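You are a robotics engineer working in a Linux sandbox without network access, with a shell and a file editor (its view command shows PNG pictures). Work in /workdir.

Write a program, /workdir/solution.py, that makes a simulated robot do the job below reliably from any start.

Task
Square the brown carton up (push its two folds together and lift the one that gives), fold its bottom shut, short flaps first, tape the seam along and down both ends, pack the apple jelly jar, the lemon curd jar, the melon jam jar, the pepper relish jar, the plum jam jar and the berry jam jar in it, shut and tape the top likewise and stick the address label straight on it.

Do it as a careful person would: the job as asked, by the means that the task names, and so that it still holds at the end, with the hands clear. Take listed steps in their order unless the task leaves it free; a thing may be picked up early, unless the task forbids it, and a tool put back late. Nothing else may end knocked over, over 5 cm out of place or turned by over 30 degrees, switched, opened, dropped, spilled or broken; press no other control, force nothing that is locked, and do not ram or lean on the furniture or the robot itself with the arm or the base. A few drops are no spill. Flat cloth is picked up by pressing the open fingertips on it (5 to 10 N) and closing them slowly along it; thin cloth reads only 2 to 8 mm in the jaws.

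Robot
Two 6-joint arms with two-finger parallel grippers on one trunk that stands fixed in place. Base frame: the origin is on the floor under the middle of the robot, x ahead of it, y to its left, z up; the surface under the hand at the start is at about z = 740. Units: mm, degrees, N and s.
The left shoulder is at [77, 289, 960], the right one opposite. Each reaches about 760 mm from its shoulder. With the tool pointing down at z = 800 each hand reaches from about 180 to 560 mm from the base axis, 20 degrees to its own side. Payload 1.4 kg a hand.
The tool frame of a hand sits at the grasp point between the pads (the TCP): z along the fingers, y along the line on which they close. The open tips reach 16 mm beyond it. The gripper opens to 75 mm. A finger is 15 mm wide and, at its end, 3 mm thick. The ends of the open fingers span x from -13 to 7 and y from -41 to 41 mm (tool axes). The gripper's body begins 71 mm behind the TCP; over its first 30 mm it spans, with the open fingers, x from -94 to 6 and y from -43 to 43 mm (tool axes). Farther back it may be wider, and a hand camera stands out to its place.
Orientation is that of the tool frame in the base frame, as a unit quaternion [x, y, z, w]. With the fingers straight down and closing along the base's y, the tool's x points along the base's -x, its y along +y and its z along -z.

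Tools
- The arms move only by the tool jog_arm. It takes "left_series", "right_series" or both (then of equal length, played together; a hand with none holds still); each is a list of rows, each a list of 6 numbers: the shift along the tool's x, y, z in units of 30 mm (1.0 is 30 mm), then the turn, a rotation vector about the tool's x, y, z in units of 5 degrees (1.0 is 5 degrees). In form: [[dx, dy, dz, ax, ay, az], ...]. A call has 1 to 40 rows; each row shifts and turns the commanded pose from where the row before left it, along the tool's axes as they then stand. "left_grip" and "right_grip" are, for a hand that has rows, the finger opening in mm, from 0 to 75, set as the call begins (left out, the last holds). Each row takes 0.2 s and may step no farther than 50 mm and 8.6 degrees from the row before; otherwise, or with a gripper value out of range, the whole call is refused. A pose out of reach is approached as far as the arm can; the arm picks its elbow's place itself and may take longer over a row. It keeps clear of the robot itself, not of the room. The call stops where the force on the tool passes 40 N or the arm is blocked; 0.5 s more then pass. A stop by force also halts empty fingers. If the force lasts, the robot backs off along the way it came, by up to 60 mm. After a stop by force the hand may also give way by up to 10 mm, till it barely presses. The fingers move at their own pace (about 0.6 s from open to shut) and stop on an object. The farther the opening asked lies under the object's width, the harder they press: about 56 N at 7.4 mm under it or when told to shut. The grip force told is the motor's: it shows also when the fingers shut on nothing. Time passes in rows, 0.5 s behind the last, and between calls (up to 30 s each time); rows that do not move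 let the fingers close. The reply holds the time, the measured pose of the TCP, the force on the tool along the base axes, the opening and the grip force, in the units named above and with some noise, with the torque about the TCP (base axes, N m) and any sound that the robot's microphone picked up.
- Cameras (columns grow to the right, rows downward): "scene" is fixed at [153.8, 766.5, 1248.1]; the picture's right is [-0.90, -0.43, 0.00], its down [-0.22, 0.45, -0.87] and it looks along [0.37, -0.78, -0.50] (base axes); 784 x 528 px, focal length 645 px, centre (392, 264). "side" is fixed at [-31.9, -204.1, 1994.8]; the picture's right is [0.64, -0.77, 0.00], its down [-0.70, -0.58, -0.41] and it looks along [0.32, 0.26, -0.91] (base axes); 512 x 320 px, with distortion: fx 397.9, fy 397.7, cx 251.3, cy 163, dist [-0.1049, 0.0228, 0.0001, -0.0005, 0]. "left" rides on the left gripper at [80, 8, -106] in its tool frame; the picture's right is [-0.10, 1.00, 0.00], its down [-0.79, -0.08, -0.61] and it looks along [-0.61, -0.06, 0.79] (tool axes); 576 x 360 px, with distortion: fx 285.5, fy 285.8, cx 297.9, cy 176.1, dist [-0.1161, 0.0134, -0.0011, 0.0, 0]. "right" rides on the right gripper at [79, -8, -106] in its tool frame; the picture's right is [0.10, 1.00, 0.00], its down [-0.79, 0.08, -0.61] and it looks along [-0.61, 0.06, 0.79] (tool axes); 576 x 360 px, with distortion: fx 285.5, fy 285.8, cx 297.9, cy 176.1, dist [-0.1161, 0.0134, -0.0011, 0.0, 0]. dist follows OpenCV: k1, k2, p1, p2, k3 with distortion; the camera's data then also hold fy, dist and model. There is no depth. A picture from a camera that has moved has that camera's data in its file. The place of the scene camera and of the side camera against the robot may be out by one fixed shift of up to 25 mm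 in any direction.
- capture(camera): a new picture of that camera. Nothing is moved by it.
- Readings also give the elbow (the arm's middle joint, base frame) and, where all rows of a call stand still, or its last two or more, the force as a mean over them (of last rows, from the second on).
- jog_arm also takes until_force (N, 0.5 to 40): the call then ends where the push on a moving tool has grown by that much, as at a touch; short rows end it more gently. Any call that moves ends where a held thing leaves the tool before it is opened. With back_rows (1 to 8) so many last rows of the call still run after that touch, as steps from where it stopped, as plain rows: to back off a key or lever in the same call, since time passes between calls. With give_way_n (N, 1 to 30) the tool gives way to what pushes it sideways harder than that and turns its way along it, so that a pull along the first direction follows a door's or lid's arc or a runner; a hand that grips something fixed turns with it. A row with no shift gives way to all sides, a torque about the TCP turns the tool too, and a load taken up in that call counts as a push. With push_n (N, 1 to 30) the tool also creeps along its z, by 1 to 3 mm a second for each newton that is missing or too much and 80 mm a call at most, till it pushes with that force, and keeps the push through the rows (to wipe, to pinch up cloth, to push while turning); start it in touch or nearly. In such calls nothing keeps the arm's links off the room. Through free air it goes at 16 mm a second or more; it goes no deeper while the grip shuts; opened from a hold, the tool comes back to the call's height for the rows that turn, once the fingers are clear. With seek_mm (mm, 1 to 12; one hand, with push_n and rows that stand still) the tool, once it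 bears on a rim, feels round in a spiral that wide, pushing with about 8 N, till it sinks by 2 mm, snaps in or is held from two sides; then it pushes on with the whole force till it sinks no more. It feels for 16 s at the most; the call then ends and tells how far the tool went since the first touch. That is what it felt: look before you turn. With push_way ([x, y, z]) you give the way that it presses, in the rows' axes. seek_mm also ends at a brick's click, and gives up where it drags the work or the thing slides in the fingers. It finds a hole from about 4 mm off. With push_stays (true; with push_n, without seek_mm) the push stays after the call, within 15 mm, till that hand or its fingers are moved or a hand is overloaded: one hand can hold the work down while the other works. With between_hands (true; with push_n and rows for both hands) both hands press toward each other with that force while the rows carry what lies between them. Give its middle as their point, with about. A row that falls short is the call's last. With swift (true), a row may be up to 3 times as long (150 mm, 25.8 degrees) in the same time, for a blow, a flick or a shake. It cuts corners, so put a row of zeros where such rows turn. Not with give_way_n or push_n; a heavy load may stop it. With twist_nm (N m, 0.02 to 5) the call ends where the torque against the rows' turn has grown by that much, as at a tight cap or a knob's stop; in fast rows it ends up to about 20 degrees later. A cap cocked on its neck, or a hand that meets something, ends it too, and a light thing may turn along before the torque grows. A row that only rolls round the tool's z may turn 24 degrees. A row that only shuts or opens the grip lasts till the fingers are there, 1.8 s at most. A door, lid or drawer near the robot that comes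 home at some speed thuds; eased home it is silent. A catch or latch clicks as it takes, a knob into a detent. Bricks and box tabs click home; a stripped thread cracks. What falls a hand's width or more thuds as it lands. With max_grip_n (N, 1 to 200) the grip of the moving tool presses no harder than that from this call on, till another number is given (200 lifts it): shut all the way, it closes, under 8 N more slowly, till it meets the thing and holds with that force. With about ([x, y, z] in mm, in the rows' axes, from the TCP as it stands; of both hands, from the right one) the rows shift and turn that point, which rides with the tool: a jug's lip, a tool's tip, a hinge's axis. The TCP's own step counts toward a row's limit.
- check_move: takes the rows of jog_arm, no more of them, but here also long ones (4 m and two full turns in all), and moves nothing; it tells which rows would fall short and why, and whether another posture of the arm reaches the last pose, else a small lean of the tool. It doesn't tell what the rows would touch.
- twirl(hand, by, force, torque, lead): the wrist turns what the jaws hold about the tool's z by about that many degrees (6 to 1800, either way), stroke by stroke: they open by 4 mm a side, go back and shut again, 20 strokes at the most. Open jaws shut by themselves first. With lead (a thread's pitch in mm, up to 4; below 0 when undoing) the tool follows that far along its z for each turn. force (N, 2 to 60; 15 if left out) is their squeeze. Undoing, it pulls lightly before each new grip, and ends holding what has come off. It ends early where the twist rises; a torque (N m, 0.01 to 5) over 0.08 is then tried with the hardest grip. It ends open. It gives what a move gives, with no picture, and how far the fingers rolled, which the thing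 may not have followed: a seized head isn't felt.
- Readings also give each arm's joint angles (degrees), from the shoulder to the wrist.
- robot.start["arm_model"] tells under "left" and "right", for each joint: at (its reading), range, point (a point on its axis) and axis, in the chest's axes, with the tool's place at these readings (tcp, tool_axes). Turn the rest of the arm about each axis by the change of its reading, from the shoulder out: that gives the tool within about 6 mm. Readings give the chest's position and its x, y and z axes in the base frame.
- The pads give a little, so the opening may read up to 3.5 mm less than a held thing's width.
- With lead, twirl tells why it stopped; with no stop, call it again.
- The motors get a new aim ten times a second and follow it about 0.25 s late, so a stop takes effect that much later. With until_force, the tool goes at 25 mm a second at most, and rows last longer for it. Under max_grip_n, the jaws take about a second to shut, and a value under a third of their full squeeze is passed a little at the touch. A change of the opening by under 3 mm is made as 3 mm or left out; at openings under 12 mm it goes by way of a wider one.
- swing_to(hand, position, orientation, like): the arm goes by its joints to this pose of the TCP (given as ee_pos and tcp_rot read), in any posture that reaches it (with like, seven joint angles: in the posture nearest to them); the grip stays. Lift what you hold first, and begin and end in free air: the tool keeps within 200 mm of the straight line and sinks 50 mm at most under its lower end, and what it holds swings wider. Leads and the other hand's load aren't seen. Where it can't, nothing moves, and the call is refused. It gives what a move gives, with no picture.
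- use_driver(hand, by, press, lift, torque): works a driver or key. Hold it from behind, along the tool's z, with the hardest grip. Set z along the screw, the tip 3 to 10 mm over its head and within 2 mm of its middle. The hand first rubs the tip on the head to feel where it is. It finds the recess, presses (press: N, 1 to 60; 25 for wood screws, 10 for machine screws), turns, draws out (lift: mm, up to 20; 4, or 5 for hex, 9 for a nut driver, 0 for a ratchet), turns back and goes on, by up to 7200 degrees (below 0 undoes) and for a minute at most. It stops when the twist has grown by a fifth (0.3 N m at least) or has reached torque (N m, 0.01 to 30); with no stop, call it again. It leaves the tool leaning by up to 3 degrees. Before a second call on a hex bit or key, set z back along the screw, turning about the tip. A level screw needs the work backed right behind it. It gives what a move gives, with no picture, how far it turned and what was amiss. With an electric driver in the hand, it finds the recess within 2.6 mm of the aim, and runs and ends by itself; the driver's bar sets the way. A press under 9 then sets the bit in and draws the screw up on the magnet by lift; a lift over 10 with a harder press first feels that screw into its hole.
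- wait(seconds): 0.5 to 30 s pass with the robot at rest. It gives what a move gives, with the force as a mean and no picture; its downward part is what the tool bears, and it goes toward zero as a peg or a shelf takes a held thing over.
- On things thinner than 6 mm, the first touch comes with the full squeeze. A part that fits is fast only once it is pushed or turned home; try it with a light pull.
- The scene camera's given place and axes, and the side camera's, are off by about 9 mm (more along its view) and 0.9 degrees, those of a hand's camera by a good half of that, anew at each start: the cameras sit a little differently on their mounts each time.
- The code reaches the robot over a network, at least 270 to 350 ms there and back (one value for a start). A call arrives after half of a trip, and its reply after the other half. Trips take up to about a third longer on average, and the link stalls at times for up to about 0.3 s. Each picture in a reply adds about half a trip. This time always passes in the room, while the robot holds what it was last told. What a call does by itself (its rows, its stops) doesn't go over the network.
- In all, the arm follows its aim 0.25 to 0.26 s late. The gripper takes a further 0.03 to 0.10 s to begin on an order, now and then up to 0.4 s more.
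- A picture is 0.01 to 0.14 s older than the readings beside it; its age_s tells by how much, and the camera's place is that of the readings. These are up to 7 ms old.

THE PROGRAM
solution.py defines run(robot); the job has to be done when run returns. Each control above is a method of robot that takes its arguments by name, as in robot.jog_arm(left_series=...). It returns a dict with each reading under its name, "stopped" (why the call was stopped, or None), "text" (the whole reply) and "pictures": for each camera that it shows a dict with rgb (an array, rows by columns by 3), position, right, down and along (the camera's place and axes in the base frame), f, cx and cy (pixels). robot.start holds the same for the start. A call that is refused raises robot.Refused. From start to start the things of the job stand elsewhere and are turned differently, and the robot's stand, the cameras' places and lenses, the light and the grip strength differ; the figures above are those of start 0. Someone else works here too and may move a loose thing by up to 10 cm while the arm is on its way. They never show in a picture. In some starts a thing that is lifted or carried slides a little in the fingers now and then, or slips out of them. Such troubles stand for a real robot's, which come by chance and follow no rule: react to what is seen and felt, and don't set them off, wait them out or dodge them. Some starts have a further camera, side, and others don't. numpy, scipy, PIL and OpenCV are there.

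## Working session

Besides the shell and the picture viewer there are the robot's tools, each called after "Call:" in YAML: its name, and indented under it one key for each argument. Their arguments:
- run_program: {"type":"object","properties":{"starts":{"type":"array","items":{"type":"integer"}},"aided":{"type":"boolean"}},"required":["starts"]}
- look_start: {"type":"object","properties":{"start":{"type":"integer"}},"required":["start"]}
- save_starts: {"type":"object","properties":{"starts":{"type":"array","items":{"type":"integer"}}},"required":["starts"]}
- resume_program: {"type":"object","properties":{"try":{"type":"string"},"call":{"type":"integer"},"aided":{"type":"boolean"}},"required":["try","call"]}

Start 0 reads:
clock: 0.0
left_ee_pos: [318.1, 96.2, 979.0]
left_tcp_rot: [0.005, 1.0, -0.007, 0.0]
left_ft_force: [-0.1, 0.4, -0.1]
left_ft_torque: [-0.02, 0.0, 0.0]
left_opening: 74.9
left_grasp_force: 0.1
left_joint angles: [33.8, 20.1, 0.0, 81.0, 78.5, 89.3, 33.2]
left_elbow: [152.0, 238.1, 1207.8]
right_ee_pos: [355.4, -168.4, 955.0]
right_tcp_rot: [-0.005, 1.0, 0.006, 0.0]
right_ft_force: [0.2, 0.3, -0.4]
right_ft_torque: [0.01, 0.0, 0.03]
right_opening: 74.9
right_grasp_force: 0.1
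right_joint angles: [21.0, 20.2, 0.0, 86.4, 73.2, 89.4, 20.5]
right_elbow: [164.0, -260.1, 1207.9]
chest position: [0.1, -0.0, 960.1]
chest axes: [[1.0, 0.0, 0.0], [0.0, 1.0, 0.0], [0.0, 0.0, 1.0]]
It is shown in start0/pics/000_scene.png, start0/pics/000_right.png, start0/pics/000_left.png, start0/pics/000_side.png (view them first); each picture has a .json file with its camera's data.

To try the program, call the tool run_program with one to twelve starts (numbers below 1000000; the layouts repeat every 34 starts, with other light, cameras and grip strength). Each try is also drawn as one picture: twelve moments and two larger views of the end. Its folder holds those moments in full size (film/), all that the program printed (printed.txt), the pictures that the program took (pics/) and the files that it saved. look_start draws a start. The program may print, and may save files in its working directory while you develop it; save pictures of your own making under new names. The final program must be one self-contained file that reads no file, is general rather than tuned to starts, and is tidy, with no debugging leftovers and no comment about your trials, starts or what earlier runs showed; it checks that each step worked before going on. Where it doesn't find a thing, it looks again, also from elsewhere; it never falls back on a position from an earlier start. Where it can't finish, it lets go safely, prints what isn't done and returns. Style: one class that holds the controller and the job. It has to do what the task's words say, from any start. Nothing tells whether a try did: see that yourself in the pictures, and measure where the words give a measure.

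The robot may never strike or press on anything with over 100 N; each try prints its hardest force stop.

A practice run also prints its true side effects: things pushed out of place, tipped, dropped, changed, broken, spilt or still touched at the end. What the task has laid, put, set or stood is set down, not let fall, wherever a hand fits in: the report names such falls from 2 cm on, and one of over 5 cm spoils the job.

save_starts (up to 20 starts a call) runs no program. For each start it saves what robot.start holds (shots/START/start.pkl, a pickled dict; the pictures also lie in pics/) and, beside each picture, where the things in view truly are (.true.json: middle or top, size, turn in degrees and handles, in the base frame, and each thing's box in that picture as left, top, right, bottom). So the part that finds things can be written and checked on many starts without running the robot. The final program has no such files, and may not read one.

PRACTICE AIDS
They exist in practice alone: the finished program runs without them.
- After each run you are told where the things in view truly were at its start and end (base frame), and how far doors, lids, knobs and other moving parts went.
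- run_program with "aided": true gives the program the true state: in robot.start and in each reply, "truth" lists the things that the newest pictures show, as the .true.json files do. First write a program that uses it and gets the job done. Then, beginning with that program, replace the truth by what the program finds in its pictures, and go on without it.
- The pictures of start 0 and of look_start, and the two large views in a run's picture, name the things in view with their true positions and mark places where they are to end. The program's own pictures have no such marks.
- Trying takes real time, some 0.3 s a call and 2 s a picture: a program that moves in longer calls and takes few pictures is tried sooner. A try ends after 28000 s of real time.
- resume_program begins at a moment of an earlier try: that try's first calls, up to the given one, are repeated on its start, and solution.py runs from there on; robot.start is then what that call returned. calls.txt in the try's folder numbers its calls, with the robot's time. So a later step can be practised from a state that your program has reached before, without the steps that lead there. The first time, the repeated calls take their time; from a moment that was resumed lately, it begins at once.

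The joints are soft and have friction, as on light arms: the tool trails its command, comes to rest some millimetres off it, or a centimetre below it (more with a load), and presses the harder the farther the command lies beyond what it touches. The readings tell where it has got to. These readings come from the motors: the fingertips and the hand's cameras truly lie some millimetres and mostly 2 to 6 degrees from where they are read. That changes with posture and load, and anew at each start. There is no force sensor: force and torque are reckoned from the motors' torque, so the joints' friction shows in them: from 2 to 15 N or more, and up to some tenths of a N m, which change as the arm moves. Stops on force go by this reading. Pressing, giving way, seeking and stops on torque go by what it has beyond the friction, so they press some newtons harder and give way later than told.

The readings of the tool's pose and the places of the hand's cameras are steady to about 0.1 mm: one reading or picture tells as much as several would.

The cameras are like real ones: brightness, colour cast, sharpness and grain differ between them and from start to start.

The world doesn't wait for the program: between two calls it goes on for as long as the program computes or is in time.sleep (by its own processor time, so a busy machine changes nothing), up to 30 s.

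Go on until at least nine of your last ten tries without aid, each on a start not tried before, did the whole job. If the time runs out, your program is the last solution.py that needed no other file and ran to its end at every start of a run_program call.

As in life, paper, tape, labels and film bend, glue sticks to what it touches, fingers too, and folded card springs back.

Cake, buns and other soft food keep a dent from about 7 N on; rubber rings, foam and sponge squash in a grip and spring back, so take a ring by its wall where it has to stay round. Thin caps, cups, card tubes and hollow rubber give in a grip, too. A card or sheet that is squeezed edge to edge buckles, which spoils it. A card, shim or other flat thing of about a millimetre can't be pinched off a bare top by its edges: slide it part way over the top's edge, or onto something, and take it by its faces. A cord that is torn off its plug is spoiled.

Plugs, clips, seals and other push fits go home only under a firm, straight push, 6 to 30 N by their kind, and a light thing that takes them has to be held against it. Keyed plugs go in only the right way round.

```bash
cd /workdir; ls -laR . | head -50; cat start0/pics/*.json; nproc; free -g; python3 -V; pip list 2>/dev/null
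```

```text
.:
total 16
drwxr-xr-x  4 agent agent 4096 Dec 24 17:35 .
drwxr-xr-x 22 root  root  4096 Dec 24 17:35 ..
drwxr-xr-x  2 agent agent 4096 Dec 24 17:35 pics
drwxr-xr-x  3 agent agent 4096 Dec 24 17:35 start0

./pics:
total 8
drwxr-xr-x 2 agent agent 4096 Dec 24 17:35 .
drwxr-xr-x 4 agent agent 4096 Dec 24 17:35 ..

./start0:
total 12
drwxr-xr-x 3 agent agent 4096 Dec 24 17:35 .
drwxr-xr-x 4 agent agent 4096 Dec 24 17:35 ..
drwxr-xr-x 2 agent agent 4096 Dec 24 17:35 pics

./start0/pics:
total 1420
drwxr-xr-x 2 agent agent   4096 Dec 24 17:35 .
drwxr-xr-x 3 agent agent   4096 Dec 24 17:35 ..
-rw-r--r-- 1 agent agent    273 Jan  1  1970 000_left.json
-rw-r--r-- 1 agent agent 311110 Jan  1  1970 000_left.png
-rw-r--r-- 1 agent agent    273 Jan  1  1970 000_right.json
-rw-r--r-- 1 agent agent 334678 Jan  1  1970 000_right.png
-rw-r--r-- 1 agent agent    196 Jan  1  1970 000_scene.json
-rw-r--r-- 1 agent agent 526014 Jan  1  1970 000_scene.png
-rw-r--r-- 1 agent agent    275 Jan  1  1970 000_side.json
-rw-r--r-- 1 agent agent 252034 Jan  1  1970 000_side.png
{"position": [238.8, 105.9, 1084.9], "right": [0.1076, 0.9941, -0.0141], "down": [0.7873, -0.0766, 0.6118], "along": [0.607, -0.0769, -0.7909], "f": 285.5, "cx": 297.9, "cy": 176.1, "fy": 285.8, "dist": [-0.1161, 0.0134, -0.0011, 0.0, 0], "model": "radial", "age_s": 0.069}{"position": [275.4, -178.1, 1060.7], "right": [-0.1056, 0.9943, 0.0113], "down": [0.7872, 0.0766, 0.6119], "along": [0.6075, 0.0735, -0.7908], "f": 285.5, "cx": 297.9, "cy": 176.1, "fy": 285.8, "dist": [-0.1161, 0.0134, -0.0011, 0.0, 0], "model": "radial", "age_s": 0.081}{"position": [153.8, 766.5, 1248.1], "right": [-0.9016, -0.4325, 0.0], "down": [-0.2168, 0.452, -0.8653], "along": [0.3742, -0.7802, -0.5013], "f": 644.6, "cx": 392.0, "cy": 264.0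, "age_s": 0.088}{"position": [-31.9, -204.1, 1994.8], "right": [0.6362, -0.7715, 0.0], "down": [-0.7025, -0.5793, -0.4134], "along": [0.3189, 0.263, -0.9106], "f": 397.9, "cx": 251.3, "cy": 163.0, "fy": 397.7, "dist": [-0.1049, 0.0228, 0.0001, -0.0005, 0], "model": "radial", "age_s": 0.069}2
               total        used        free      shared  buff/cache   available
Mem:               3           0           3           0           0           3
Swap:              0           0           0
Python 3.13.15
```

View /workdir/start0/pics/000_scene.png

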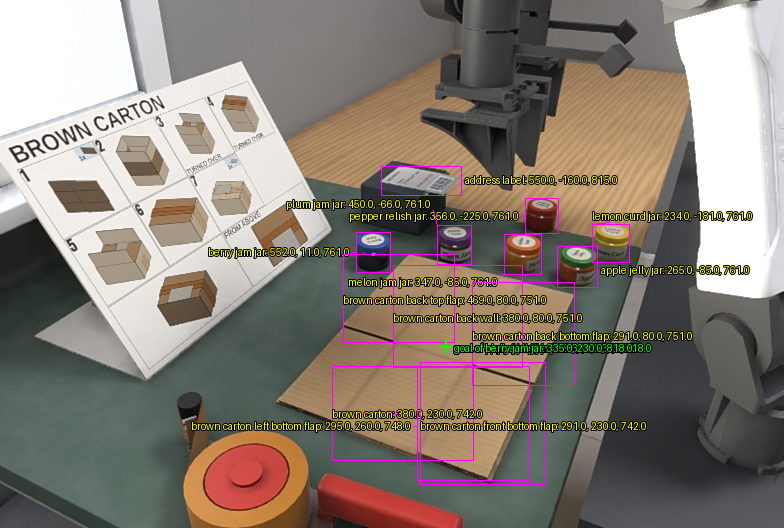

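View /workdir/start0/pics/000_right.png

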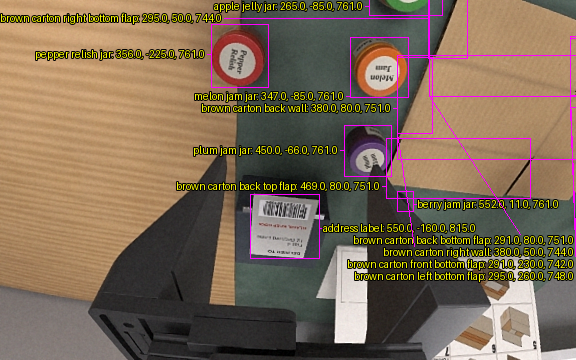

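View /workdir/start0/pics/000_left.png

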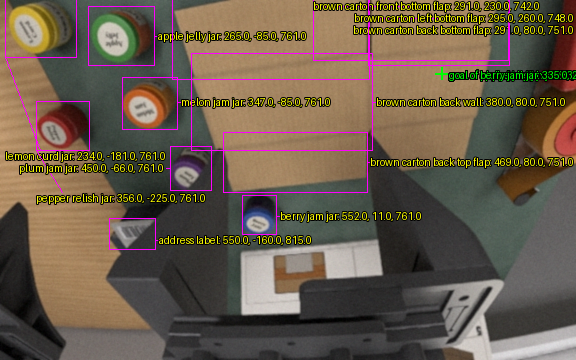

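View /workdir/start0/pics/000_side.png

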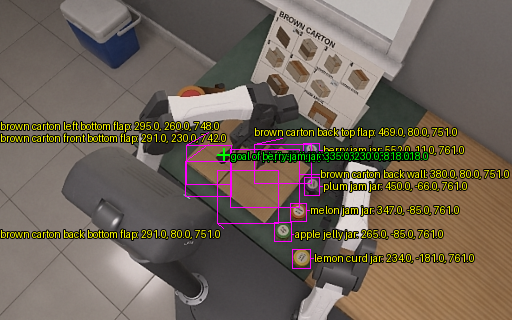

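Call:
save_starts:
  starts: [0,1,2,3,4,5,6,7,8,9,10,11,12,13,14,15,16,17,18,19]

```text
shots/0: start.pkl, pics/000_scene.true.json, pics/000_right.true.json, pics/000_left.true.json, pics/000_side.true.json
shots/1: start.pkl, pics/000_scene.true.json, pics/000_right.true.json, pics/000_left.true.json, pics/000_side.true.json
shots/2: start.pkl, pics/000_scene.true.json, pics/000_right.true.json, pics/000_left.true.json, pics/000_side.true.json
shots/3: start.pkl, pics/000_scene.true.json, pics/000_right.true.json, pics/000_left.true.json, pics/000_side.true.json
shots/4: start.pkl, pics/000_scene.true.json, pics/000_right.true.json, pics/000_left.true.json, pics/000_side.true.json
shots/5: start.pkl, pics/000_scene.true.json, pics/000_right.true.json, pics/000_left.true.json, pics/000_side.true.json
shots/6: start.pkl, pics/000_scene.true.json, pics/000_right.true.json, pics/000_left.true.json, pics/000_side.true.json
shots/7: start.pkl, pics/000_scene.true.json, pics/000_right.true.json, pics/000_left.true.json, pics/000_side.true.json
shots/8: start.pkl, pics/000_scene.true.json, pics/000_right.true.json, pics/000_left.true.json, pics/000_side.true.json
shots/9: start.pkl, pics/000_scene.true.json, pics/000_right.true.json, pics/000_left.true.json, pics/000_side.true.json
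shots/10: start.pkl, pics/000_scene.true.json, pics/000_right.true.json, pics/000_left.true.json, pics/000_side.true.json
shots/11: start.pkl, pics/000_scene.true.json, pics/000_right.true.json, pics/000_left.true.json, pics/000_side.true.json
shots/12: start.pkl, pics/000_scene.true.json, pics/000_right.true.json, pics/000_left.true.json, pics/000_side.true.json
shots/13: start.pkl, pics/000_scene.true.json, pics/000_right.true.json, pics/000_left.true.json, pics/000_side.true.json
shots/14: start.pkl, pics/000_scene.true.json, pics/000_right.true.json, pics/000_left.true.json, pics/000_side.true.json
shots/15: start.pkl, pics/000_scene.true.json, pics/000_right.true.json, pics/000_left.true.json, pics/000_side.true.json
shots/16: start.pkl, pics/000_scene.true.json, pics/000_right.true.json, pics/000_left.true.json, pics/000_side.true.json
shots/17: start.pkl, pics/000_scene.true.json, pics/000_right.true.json, pics/000_left.true.json, pics/000_side.true.json
shots/18: start.pkl, pics/000_scene.true.json, pics/000_right.true.json, pics/000_left.true.json, pics/000_side.true.json
shots/19: start.pkl, pics/000_scene.true.json, pics/000_right.true.json, pics/000_left.true.json, pics/000_side.true.json
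```

```bash
cd /workdir; ls shots shots/0 shots/0/*; cat shots/0/pics/*scene*.true.json; python3 -c "
import numpy, scipy, cv2, PIL; print(numpy.__version__, scipy.__version__, cv2.__version__, PIL.__version__)
import importlib
for m in ['matplotlib','mujoco','numba','torch','sklearn','skimage']:
    try: importlib.import_module(m); print(m,'ok')
    except Exception as e: print(m,'no')
"; which gcc g++ cc
```

```text
shots/0/start.pkl

shots:
0
1
10
11
12
13
14
15
16
17
18
19
2
3
4
5
6
7
8
9

shots/0:
pics
start.pkl

shots/0/pics:
000_left.json
000_left.png
000_left.true.json
000_right.json
000_right.png
000_right.true.json
000_scene.json
000_scene.png
000_scene.true.json
000_side.json
000_side.png
000_side.true.json
{"time_s": 0.0, "things": [{"name": "brown carton", "centre": [380.0, 230.0, 742.0], "size": [210.0, 101.0, 4.0], "yaw": -90.0, "tilt": 0, "foot_top_z": [740.0, 743.0], "box": [332, 366, 473, 460]}, {"name": "apple jelly jar", "centre": [265.0, -85.0, 761.0], "size": [51.0, 51.0, 43.0], "yaw": -99.0, "tilt": 0, "foot_top_z": [740.0, 783.0], "box": [557, 246, 597, 287]}, {"name": "brown carton inside", "top": [335.0, 230.0, 818.0], "size": [198.0, 138.0], "yaw": -90.0}, {"name": "lemon curd jar", "centre": [234.0, -181.0, 761.0], "size": [51.0, 51.0, 43.0], "yaw": -174.0, "tilt": 0, "foot_top_z": [740.0, 783.0], "box": [592, 224, 629, 262]}, {"name": "melon jam jar", "centre": [347.0, -85.0, 761.0], "size": [51.0, 51.0, 43.0], "yaw": -81.0, "tilt": 0, "foot_top_z": [740.0, 783.0], "box": [504, 234, 541, 274]}, {"name": "pepper relish jar", "centre": [356.0, -225.0, 761.0], "size": [51.0, 51.0, 43.0], "yaw": -9.0, "tilt": 0, "foot_top_z": [740.0, 783.0], "box": [525, 198, 558, 233]}, {"name": "plum jam jar", "centre": [450.0, -66.0, 761.0], "size": [51.0, 51.0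, 43.0], "yaw": -143.0, "tilt": 0, "foot_top_z": [740.0, 783.0], "box": [437, 225, 471, 264]}, {"name": "berry jam jar", "centre": [552.0, 11.0, 761.0], "size": [51.0, 51.0, 43.0], "yaw": 52.0, "tilt": 0, "foot_top_z": [740.0, 783.0], "box": [356, 232, 390, 272]}, {"name": "address label", "centre": [550.0, -160.0, 815.0], "size": [76.0, 114.0, 0.0], "yaw": -90.0, "tilt": 0, "foot_top_z": [814.0, 816.0], "box": [381, 166, 461, 195]}, {"name": "brown carton back bottom flap", "centre": [291.0, 80.0, 751.0], "handles": [[261.0, 46.0, 751.0]], "moves": "turns", "axis": [0.0, -1.0, 0.0], "pivot": [329.0, 80.0, 751.0], "now": 0.0, "shut_open": [90.0, 0.0], "box": [472, 282, 574, 385]}, {"name": "brown carton back wall", "centre": [380.0, 80.0, 751.0], "moves": "turns", "axis": [-1.0, 0.0, 0.0], "pivot": [380.0, -25.0, 749.0], "now": 178.0, "shut_open": [90.0, 0.0], "box": [393, 265, 522, 367]}, {"name": "brown carton right bottom flap", "centre": [295.0, 50.0, 744.0], "handles": [[265.0, 74.0, 744.0]], "moves": "turns", "axis": [0.0, 1.0, -0.03], "pivot": [333.0, 50.0, 744.0], "now": -0.0, "shut_open": [90.0, 0.0]}, {"name": "brown carton right wall", "centre": [380.0, 50.0, 744.0], "moves": "turns", "axis": [-1.0, 0.0, 0.0], "pivot": [380.0, 125.0, 743.0], "now": 2.0, "shut_open": [90.0, 0.0]}, {"name": "brown carton front bottom flap", "centre": [291.0, 230.0, 742.0], "handles": [[261.0, 264.0, 742.0]], "moves": "turns", "axis": [0.0, 1.0, 0.0], "pivot": [329.0, 230.0, 742.0], "now": 0.0, "shut_open": [90.0, 0.0], "box": [420, 362, 545, 484]}, {"name": "brown carton back top flap", "centre": [469.0, 80.0, 751.0], "handles": [[499.0, 80.0, 751.0]], "moves": "turns", "axis": [0.0, 1.0, 0.0], "pivot": [431.0, 80.0, 751.0], "now": 0.0, "shut_open": [90.0, 0.0], "box": [343, 254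, 454, 342]}, {"name": "brown carton left bottom flap", "centre": [295.0, 260.0, 748.0], "handles": [[265.0, 236.0, 749.0]], "moves": "turns", "axis": [0.0, -1.0, 0.03], "pivot": [333.0, 260.0, 748.0], "now": 0.0, "shut_open": [90.0, 0.0], "box": [417, 366, 529, 480]}]}2.3.5 1.16.1 4.12.0 12.3.0
matplotlib no
mujoco ok
numba no
torch no
sklearn no
skimage nowhich: no gcc in (/usr/local/sbin:/usr/local/bin:/usr/sbin:/usr/bin:/sbin:/bin)
which: no g++ in (/usr/local/sbin:/usr/local/bin:/usr/sbin:/usr/bin:/sbin:/bin)
which: no cc in (/usr/local/sbin:/usr/local/bin:/usr/sbin:/usr/bin:/sbin:/bin)
```

```bash
cd /workdir; python3 -c "
import pickle, json
d=pickle.load(open('shots/0/start.pkl','rb'))
for k,v in d.items():
    if k=='pictures':
        for c,p in v.items(): print(c,{a:(b if a!='rgb' else b.shape) for a,b in p.items()})
    else: print(k,repr(v))
import mujoco; print(mujoco.__version__)
"
python3 - <<'E'
import json,glob
for s in range(20):
    T={}
    for f in glob.glob(f'/workdir/shots/{s}/pics/*.true.json'):
        for t in json.load(open(f))['things']:
            T[t['name']]=t
    print(s,[ (k,T[k].get('centre',T[k].get('top')),T[k].get('size'),T[k].get('yaw')) for k in T if k in('brown carton','brown carton inside','address label') or ('carton' not in k and 'jar' not in k)])
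    print('    ',[ (k.split()[0],T[k]['centre'][:2],T[k]['size'][1:]) for k in T if 'jar' in k])
E
```

```text
stopped None
text 'clock: 0.0\nleft_ee_pos: [318.1, 96.2, 979.0]\nleft_tcp_rot: [0.005, 1.0, -0.007, 0.0]\nleft_ft_force: [-0.1, 0.4, -0.1]\nleft_ft_torque: [-0.02, 0.0, 0.0]\nleft_opening: 74.9\nleft_grasp_force: 0.1\nleft_joint angles: [33.8, 20.1, 0.0, 81.0, 78.5, 89.3, 33.2]\nleft_elbow: [152.0, 238.1, 1207.8]\nright_ee_pos: [355.4, -168.4, 955.0]\nright_tcp_rot: [-0.005, 1.0, 0.006, 0.0]\nright_ft_force: [0.2, 0.3, -0.4]\nright_ft_torque: [0.01, 0.0, 0.03]\nright_opening: 74.9\nright_grasp_force: 0.1\nright_joint angles: [21.0, 20.2, 0.0, 86.4, 73.2, 89.4, 20.5]\nright_elbow: [164.0, -260.1, 1207.9]\nchest position: [0.1, -0.0, 960.1]\nchest axes: [[1.0, 0.0, 0.0], [0.0, 1.0, 0.0], [0.0, 0.0, 1.0]]'
clock 0.0
left_ee_pos [318.1, 96.2, 979.0]
left_tcp_rot [0.005, 1.0, -0.007, 0.0]
left_ft_force [-0.1, 0.4, -0.1]
left_ft_torque [-0.02, 0.0, 0.0]
left_opening 74.9
left_grasp_force 0.1
left_joint angles [33.8, 20.1, 0.0, 81.0, 78.5, 89.3, 33.2]
left_elbow [152.0, 238.1, 1207.8]
right_ee_pos [355.4, -168.4, 955.0]
right_tcp_rot [-0.005, 1.0, 0.006, 0.0]
right_ft_force [0.2, 0.3, -0.4]
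right_ft_torque [0.01, 0.0, 0.03]
right_opening 74.9
right_grasp_force 0.1
right_joint angles [21.0, 20.2, 0.0, 86.4, 73.2, 89.4, 20.5]
right_elbow [164.0, -260.1, 1207.9]
chest position [0.1, -0.0, 960.1]
chest axes [[1.0, 0.0, 0.0], [0.0, 1.0, 0.0], [0.0, 0.0, 1.0]]
scene {'position': array([ 153.8,  766.5, 1248.1]), 'right': array([-0.9016, -0.4325,  0.    ]), 'down': array([-0.2168,  0.452 , -0.8653]), 'along': array([ 0.3742, -0.7802, -0.5013]), 'f': 644.6, 'cx': 392.0, 'cy': 264.0, 'age_s': 0.088, 'rgb': (528, 784, 3)}
right {'position': array([ 275.4, -178.1, 1060.7]), 'right': array([-0.1056,  0.9943,  0.0113]), 'down': array([0.7872, 0.0766, 0.6119]), 'along': array([ 0.6075,  0.0735, -0.7908]), 'f': 285.5, 'cx': 297.9, 'cy': 176.1, 'fy': 285.8, 'dist': array([-0.1161,  0.0134, -0.0011,  0.    ,  0.    ]), 'model': 'radial', 'age_s': 0.081, 'rgb': (360, 576, 3)}
left {'position': array([ 238.8,  105.9, 1084.9]), 'right': array([ 0.1076,  0.9941, -0.0141]), 'down': array([ 0.7873, -0.0766,  0.6118]), 'along': array([ 0.607 , -0.0769, -0.7909]), 'f': 285.5, 'cx': 297.9, 'cy': 176.1, 'fy': 285.8, 'dist': array([-0.1161,  0.0134, -0.0011,  0.    ,  0.    ]), 'model': 'radial', 'age_s': 0.069, 'rgb': (360, 576, 3)}
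side {'position': array([ -31.9, -204.1, 1994.8]), 'right': array([ 0.6362, -0.7715,  0.    ]), 'down': array([-0.7025, -0.5793, -0.4134]), 'along': array([ 0.3189,  0.263 , -0.9106]), 'f': 397.9, 'cx': 251.3, 'cy': 163.0, 'fy': 397.7, 'dist': array([-1.049e-01,  2.280e-02,  1.000e-04, -5.000e-04,  0.000e+00]), 'model': 'radial', 'age_s': 0.069, 'rgb': (320, 512, 3)}
arm_model {'left': {'at': [33.76, 20.12, 0.0, 81.02, 78.46, 89.35, 33.18], 'range': [[-148.0, 173.0], [-88.0, 118.0], [0.0, 0.0], [2.0, 175.0], [-88.0, 88.0], [2.0, 178.0], [-118.0, 118.0]], 'point': [[60.0, 300.0, -40.9], [76.6, 288.9, 0.0], [76.6, 288.9, 0.0], [152.1, 238.4, 247.9], [361.6, 98.3, 259.4], [394.9, 76.1, 185.7], [362.0, 97.6, 150.1]], 'axis': [[0.0, 0.0, -1.0], [0.5558, 0.8313, 0.0], [0.0, 0.0, 0.0], [0.5558, 0.8313, 0.0], [0.5558, 0.8313, 0.0], [0.8313, -0.5558, 0.007], [0.0005, 0.0134, 0.9999]], 'slides': [False, False, False, False, False, False, False], 'tcp': [318.0, 96.3, 19.1], 'tool_axes': [[-0.9999, 0.0102, 0.0004], [0.0102, 0.9999, -0.0134], [-0.0005, -0.0134, -0.9999]]}, 'right': {'at': [20.96, 20.2, 0.0, 86.43, 73.16, 89.37, 20.48], 'range': [[-148.0, 173.0], [-88.0, 118.0], [0.0, 0.0], [2.0, 175.0], [-88.0, 88.0], [2.0, 178.0], [-118.0, 118.0]], 'point': [[60.0, -300.0, -40.9], [78.7, -292.8, 0.0], [78.7, -292.8, 0.0], [163.8, -260.2, 247.8], [399.0, -170.1, 235.2], [436.2, -155.9, 161.3], [399.3, -169.6, 125.9]], 'axis': [[0.0, 0.0, 1.0], [-0.3578, 0.9338, 0.0], [0.0, 0.0, 0.0], [-0.3578, 0.9338, 0.0], [-0.3578, 0.9338, 0.0], [-0.9338, -0.3578, -0.0037], [-0.0005, 0.0116, -0.9999]], 'slides': [False, False, False, False, False, False, False], 'tcp': [355.2, -168.4, -5.1], 'tool_axes': [[-1.0, -0.0085, 0.0004], [-0.0085, 0.9999, 0.0116], [-0.0005, 0.0116, -0.9999]]}}
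3.10.0
0 [('brown carton', [380.0, 230.0, 742.0], [210.0, 101.0, 4.0], -90.0), ('brown carton inside', [335.0, 230.0, 818.0], [198.0, 138.0], -90.0), ('address label', [550.0, -160.0, 815.0], [76.0, 114.0, 0.0], -90.0)]
     [('apple', [265.0, -85.0], [51.0, 43.0]), ('lemon', [234.0, -181.0], [51.0, 43.0]), ('melon', [347.0, -85.0], [51.0, 43.0]), ('pepper', [356.0, -225.0], [51.0, 43.0]), ('plum', [450.0, -66.0], [51.0, 43.0]), ('berry', [552.0, 11.0], [51.0, 43.0])]
1 [('brown carton', [318.0, 240.0, 742.0], [210.0, 101.0, 4.0], -76.0), ('brown carton inside', [275.0, 229.0, 818.0], [198.0, 138.0], -76.0), ('address label', [557.0, -164.0, 815.0], [76.0, 114.0, 0.0], -83.0)]
     [('apple', [271.0, -78.0], [51.0, 43.0]), ('lemon', [234.0, -165.0], [51.0, 43.0]), ('melon', [406.0, -80.0], [51.0, 43.0]), ('pepper', [310.0, -166.0], [51.0, 43.0]), ('plum', [559.0, 16.0], [51.0, 43.0]), ('berry', [439.0, -164.0], [51.0, 43.0])]
2 [('brown carton', [463.0, 284.0, 742.0], [210.0, 101.0, 4.0], -61.0), ('brown carton inside', [424.0, 263.0, 818.0], [198.0, 138.0], -61.0), ('address label', [600.0, -117.0, 815.0], [76.0, 114.0, 0.0], -86.0)]
     [('apple', [290.0, -42.0], [51.0, 43.0]), ('lemon', [301.0, -149.0], [51.0, 43.0]), ('melon', [472.0, -33.0], [51.0, 43.0]), ('pepper', [400.0, -125.0], [51.0, 43.0]), ('plum', [585.0, 1.0], [51.0, 43.0]), ('berry', [480.0, -126.0], [51.0, 43.0])]
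3 [('brown carton', [420.0, 238.0, 742.0], [210.0, 101.0, 4.0], -7.0), ('brown carton inside', [415.0, 194.0, 818.0], [198.0, 138.0], -7.0), ('address label', [664.0, -91.0, 815.0], [76.0, 114.0, 0.0], -86.0)]
     [('apple', [576.0, -96.0], [51.0, 43.0]), ('lemon', [354.0, -177.0], [51.0, 43.0]), ('melon', [554.0, 24.0], [51.0, 43.0]), ('pepper', [457.0, -72.0], [51.0, 43.0]), ('plum', [640.0, 19.0], [51.0, 43.0]), ('berry', [377.0, 37.0], [51.0, 43.0])]
4 [('brown carton', [490.0, 201.0, 742.0], [210.0, 101.0, 4.0], 23.0), ('brown carton inside', [508.0, 160.0, 818.0], [198.0, 138.0], 23.0), ('address label', [606.0, -119.0, 815.0], [76.0, 114.0, 0.0], -89.0), ('label feeder', [632.0, -119.0, 777.0], [120.0, 118.0, 75.0], -89.0)]
     [('apple', [350.0, -17.0], [51.0, 43.0]), ('lemon', [350.0, -185.0], [51.0, 43.0]), ('melon', [446.0, -189.0], [51.0, 43.0]), ('pepper', [484.0, -24.0], [51.0, 43.0]), ('plum', [645.0, 47.0], [51.0, 43.0]), ('berry', [406.0, -108.0], [51.0, 43.0])]
5 [('brown carton', [534.0, 266.0, 742.0], [210.0, 101.0, 4.0], -99.0), ('brown carton inside', [490.0, 273.0, 818.0], [198.0, 138.0], -99.0), ('address label', [662.0, -61.0, 815.0], [76.0, 114.0, 0.0], -93.0)]
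     [('apple', [388.0, -75.0], [51.0, 43.0]), ('lemon', [426.0, -164.0], [51.0, 43.0]), ('melon', [480.0, -14.0], [51.0, 43.0]), ('pepper', [534.0, -122.0], [51.0, 43.0]), ('plum', [736.0, 111.0], [51.0, 43.0]), ('berry', [576.0, -31.0], [51.0, 43.0])]
6 [('brown carton', [516.0, 95.0, 742.0], [210.0, 101.0, 4.0], 179.0), ('brown carton inside', [517.0, 140.0, 818.0], [198.0, 138.0], 179.0), ('address label', [662.0, -253.0, 815.0], [76.0, 114.0, 0.0], -93.0)]
     [('apple', [354.0, -93.0], [51.0, 43.0]), ('lemon', [352.0, -270.0], [51.0, 43.0]), ('melon', [500.0, -171.0], [51.0, 43.0]), ('pepper', [456.0, -274.0], [51.0, 43.0]), ('plum', [578.0, -195.0], [51.0, 43.0]), ('berry', [712.0, -138.0], [51.0, 43.0])]
7 [('brown carton', [443.0, 218.0, 742.0], [210.0, 101.0, 4.0], -95.0), ('brown carton inside', [399.0, 222.0, 818.0], [198.0, 138.0], -95.0), ('address label', [582.0, -158.0, 815.0], [76.0, 114.0, 0.0], -79.0)]
     [('apple', [247.0, -56.0], [51.0, 43.0]), ('lemon', [338.0, -125.0], [51.0, 43.0]), ('melon', [439.0, -119.0], [51.0, 43.0]), ('pepper', [446.0, -210.0], [51.0, 43.0]), ('plum', [584.0, 26.0], [51.0, 43.0]), ('berry', [247.0, -158.0], [51.0, 43.0])]
8 [('brown carton', [528.0, 275.0, 742.0], [210.0, 101.0, 4.0], -81.0), ('brown carton inside', [484.0, 268.0, 818.0], [198.0, 138.0], -81.0), ('address label', [755.0, -114.0, 815.0], [76.0, 114.0, 0.0], -94.0)]
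     [('apple', [580.0, -108.0], [51.0, 43.0]), ('lemon', [454.0, -175.0], [51.0, 43.0]), ('melon', [386.0, 103.0], [51.0, 43.0]), ('pepper', [482.0, -20.0], [51.0, 43.0]), ('plum', [669.0, -25.0], [51.0, 43.0]), ('berry', [576.0, -16.0], [51.0, 43.0])]
9 [('brown carton', [474.0, 281.0, 742.0], [210.0, 101.0, 4.0], -88.0), ('brown carton inside', [430.0, 280.0, 818.0], [198.0, 138.0], -88.0), ('address label', [733.0, -96.0, 815.0], [76.0, 114.0, 0.0], -88.0)]
     [('apple', [761.0, 94.0], [51.0, 43.0]), ('lemon', [412.0, -126.0], [51.0, 43.0]), ('melon', [499.0, -52.0], [51.0, 43.0]), ('pepper', [639.0, -183.0], [51.0, 43.0]), ('plum', [592.0, -25.0], [51.0, 43.0]), ('berry', [374.0, -40.0], [51.0, 43.0])]
10 [('brown carton inside', [409.0, 196.0, 818.0], [198.0, 138.0], -120.0), ('address label', [600.0, -181.0, 815.0], [76.0, 114.0, 0.0], -77.0)]
     [('apple', [314.0, -122.0], [51.0, 43.0]), ('lemon', [290.0, -282.0], [51.0, 43.0]), ('melon', [411.0, -156.0], [51.0, 43.0]), ('pepper', [381.0, -281.0], [51.0, 43.0]), ('plum', [500.0, -153.0], [51.0, 43.0]), ('berry', [497.0, -276.0], [51.0, 43.0])]
11 [('brown carton inside', [331.0, 153.0, 818.0], [198.0, 138.0], -97.0), ('address label', [591.0, -245.0, 815.0], [76.0, 114.0, 0.0], -90.0)]
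     [('apple', [259.0, -185.0], [51.0, 43.0]), ('lemon', [225.0, -277.0], [51.0, 43.0]), ('melon', [343.0, -172.0], [51.0, 43.0]), ('pepper', [414.0, -270.0], [51.0, 43.0]), ('plum', [479.0, -151.0], [51.0, 43.0]), ('berry', [582.0, 12.0], [51.0, 43.0])]
12 [('brown carton inside', [499.0, 113.0, 818.0], [198.0, 138.0], 166.0), ('address label', [588.0, -220.0, 815.0], [76.0, 114.0, 0.0], -90.0)]
     [('apple', [292.0, -156.0], [51.0, 43.0]), ('lemon', [295.0, -234.0], [51.0, 43.0]), ('melon', [410.0, -122.0], [51.0, 43.0]), ('pepper', [495.0, -101.0], [51.0, 43.0]), ('plum', [658.0, -37.0], [51.0, 43.0]), ('berry', [420.0, -225.0], [51.0, 43.0])]
13 [('brown carton', [505.0, 239.0, 742.0], [210.0, 101.0, 4.0], -126.0), ('brown carton inside', [469.0, 266.0, 818.0], [198.0, 138.0], -126.0), ('address label', [637.0, -102.0, 815.0], [76.0, 114.0, 0.0], -64.0)]
     [('apple', [523.0, -91.0], [51.0, 43.0]), ('lemon', [316.0, -167.0], [51.0, 43.0]), ('melon', [368.0, -53.0], [51.0, 43.0]), ('pepper', [404.0, -157.0], [51.0, 43.0]), ('plum', [694.0, 64.0], [51.0, 43.0]), ('berry', [485.0, -170.0], [51.0, 43.0])]
14 [('brown carton inside', [368.0, 224.0, 818.0], [198.0, 138.0], -66.0), ('address label', [666.0, -154.0, 815.0], [76.0, 114.0, 0.0], -72.0)]
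     [('apple', [362.0, -87.0], [51.0, 43.0]), ('lemon', [404.0, -214.0], [51.0, 43.0]), ('melon', [506.0, -49.0], [51.0, 43.0]), ('pepper', [565.0, -132.0], [51.0, 43.0]), ('plum', [671.0, 26.0], [51.0, 43.0]), ('berry', [544.0, -216.0], [51.0, 43.0])]
15 [('brown carton', [499.0, 122.0, 742.0], [210.0, 101.0, 4.0], -69.0), ('brown carton inside', [457.0, 106.0, 818.0], [198.0, 138.0], -69.0), ('address label', [674.0, -254.0, 815.0], [76.0, 114.0, 0.0], -76.0)]
     [('apple', [355.0, -206.0], [51.0, 43.0]), ('lemon', [336.0, -303.0], [51.0, 43.0]), ('melon', [505.0, -176.0], [51.0, 43.0]), ('pepper', [430.0, -321.0], [51.0, 43.0]), ('plum', [686.0, -121.0], [51.0, 43.0]), ('berry', [528.0, -265.0], [51.0, 43.0])]
16 [('brown carton inside', [434.0, 244.0, 818.0], [198.0, 138.0], -93.0), ('address label', [627.0, -169.0, 815.0], [76.0, 114.0, 0.0], -89.0)]
     [('apple', [298.0, -89.0], [51.0, 43.0]), ('lemon', [266.0, 18.0], [51.0, 43.0]), ('melon', [460.0, -77.0], [51.0, 43.0]), ('pepper', [490.0, -206.0], [51.0, 43.0]), ('plum', [628.0, 36.0], [51.0, 43.0]), ('berry', [272.0, -233.0], [51.0, 43.0])]
17 [('brown carton', [490.0, 277.0, 742.0], [210.0, 101.0, 4.0], -80.0), ('brown carton inside', [446.0, 269.0, 818.0], [198.0, 138.0], -80.0), ('address label', [666.0, -114.0, 815.0], [76.0, 114.0, 0.0], -93.0)]
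     [('apple', [448.0, -33.0], [51.0, 43.0]), ('lemon', [361.0, -80.0], [51.0, 43.0]), ('melon', [564.0, -48.0], [51.0, 43.0]), ('pepper', [446.0, -114.0], [51.0, 43.0]), ('plum', [683.0, -2.0], [51.0, 43.0]), ('berry', [531.0, -133.0], [51.0, 43.0])]
18 [('brown carton', [538.0, 154.0, 742.0], [210.0, 101.0, 4.0], -105.0), ('brown carton inside', [495.0, 165.0, 818.0], [198.0, 138.0], -105.0), ('address label', [717.0, -204.0, 815.0], [76.0, 114.0, 0.0], -100.0)]
     [('apple', [493.0, -125.0], [51.0, 43.0]), ('lemon', [418.0, -238.0], [51.0, 43.0]), ('melon', [718.0, 88.0], [51.0, 43.0]), ('pepper', [407.0, -160.0], [51.0, 43.0]), ('plum', [625.0, -148.0], [51.0, 43.0]), ('berry', [532.0, -276.0], [51.0, 43.0])]
19 [('brown carton', [470.0, 197.0, 742.0], [210.0, 101.0, 4.0], 13.0), ('brown carton inside', [481.0, 153.0, 818.0], [198.0, 138.0], 13.0), ('address label', [665.0, -152.0, 815.0], [76.0, 114.0, 0.0], -90.0)]
     [('apple', [542.0, -150.0], [51.0, 43.0]), ('lemon', [485.0, -62.0], [51.0, 43.0]), ('melon', [408.0, 4.0], [51.0, 43.0]), ('pepper', [370.0, -166.0], [51.0, 43.0]), ('plum', [640.0, 2.0], [51.0, 43.0]), ('berry', [324.0, -4.0], [51.0, 43.0])]
```

View /workdir/shots/0/pics/000_scene.png

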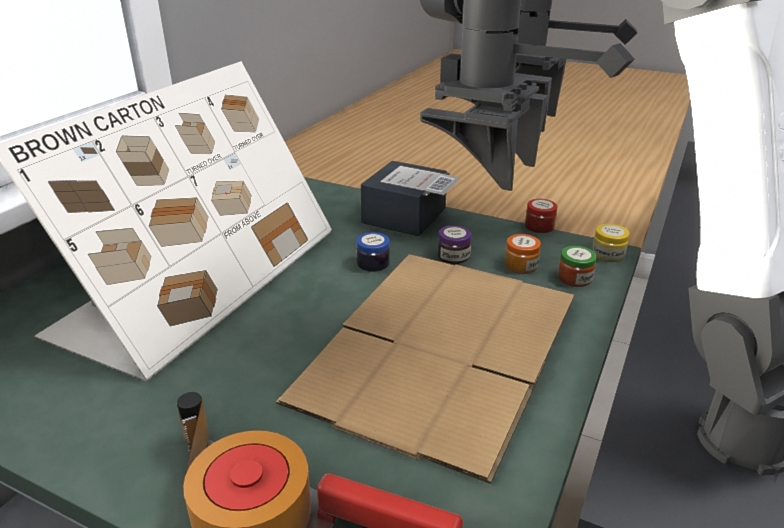

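Call:
save_starts:
  starts: [20,21,22,23,24,25,26,27,28,29,30,31,32,33]

```text
shots/20: start.pkl, pics/000_scene.true.json, pics/000_right.true.json, pics/000_left.true.json, pics/000_side.true.json
shots/21: start.pkl, pics/000_scene.true.json, pics/000_right.true.json, pics/000_left.true.json, pics/000_side.true.json
shots/22: start.pkl, pics/000_scene.true.json, pics/000_right.true.json, pics/000_left.true.json, pics/000_side.true.json
shots/23: start.pkl, pics/000_scene.true.json, pics/000_right.true.json, pics/000_left.true.json, pics/000_side.true.json
shots/24: start.pkl, pics/000_scene.true.json, pics/000_right.true.json, pics/000_left.true.json, pics/000_side.true.json
shots/25: start.pkl, pics/000_scene.true.json, pics/000_right.true.json, pics/000_left.true.json, pics/000_side.true.json
shots/26: start.pkl, pics/000_scene.true.json, pics/000_right.true.json, pics/000_left.true.json, pics/000_side.true.json
shots/27: start.pkl, pics/000_scene.true.json, pics/000_right.true.json, pics/000_left.true.json, pics/000_side.true.json
shots/28: start.pkl, pics/000_scene.true.json, pics/000_right.true.json, pics/000_left.true.json, pics/000_side.true.json
shots/29: start.pkl, pics/000_scene.true.json, pics/000_right.true.json, pics/000_left.true.json, pics/000_side.true.json
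shots/30: start.pkl, pics/000_scene.true.json, pics/000_right.true.json, pics/000_left.true.json, pics/000_side.true.json
shots/31: start.pkl, pics/000_scene.true.json, pics/000_right.true.json, pics/000_left.true.json, pics/000_side.true.json
shots/32: start.pkl, pics/000_scene.true.json, pics/000_right.true.json, pics/000_left.true.json, pics/000_side.true.json
shots/33: start.pkl, pics/000_scene.true.json, pics/000_right.true.json, pics/000_left.true.json, pics/000_side.true.json
```

```bash
cd /workdir; mkdir -p tmp tools; cat > tools/mont.py <<'E'
import sys
from PIL import Image, ImageDraw
def mont(files,out,cols=3,w=None,labels=None):
    ims=[Image.open(f).convert('RGB') if isinstance(f,str) else Image.fromarray(f) for f in files]
    if w is None: w=max(i.width for i in ims)
    ims=[i.resize((w,int(i.height*w/i.width)),Image.LANCZOS) for i in ims]
    h=max(i.height for i in ims); rows=(len(ims)+cols-1)//cols
    M=Image.new('RGB',(w*cols,h*rows))
    for k,i in enumerate(ims):
        M.paste(i,((k%cols)*w,(k//cols)*h))
        lab=labels[k] if labels else (files[k][-28:] if isinstance(files[k],str) else str(k))
        ImageDraw.Draw(M).text(((k%cols)*w+3,(k//cols)*h+3),lab,fill=(255,255,0))
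    M.save(out)
if __name__=='__main__':
    mont(sys.argv[4:],sys.argv[1],int(sys.argv[2]),int(sys.argv[3]))
E
python3 tools/mont.py tmp/m.png 3 650 shots/{1,2,3,4,5,6,7,8,9}/pics/000_scene.png
```

```text
(no output)
```

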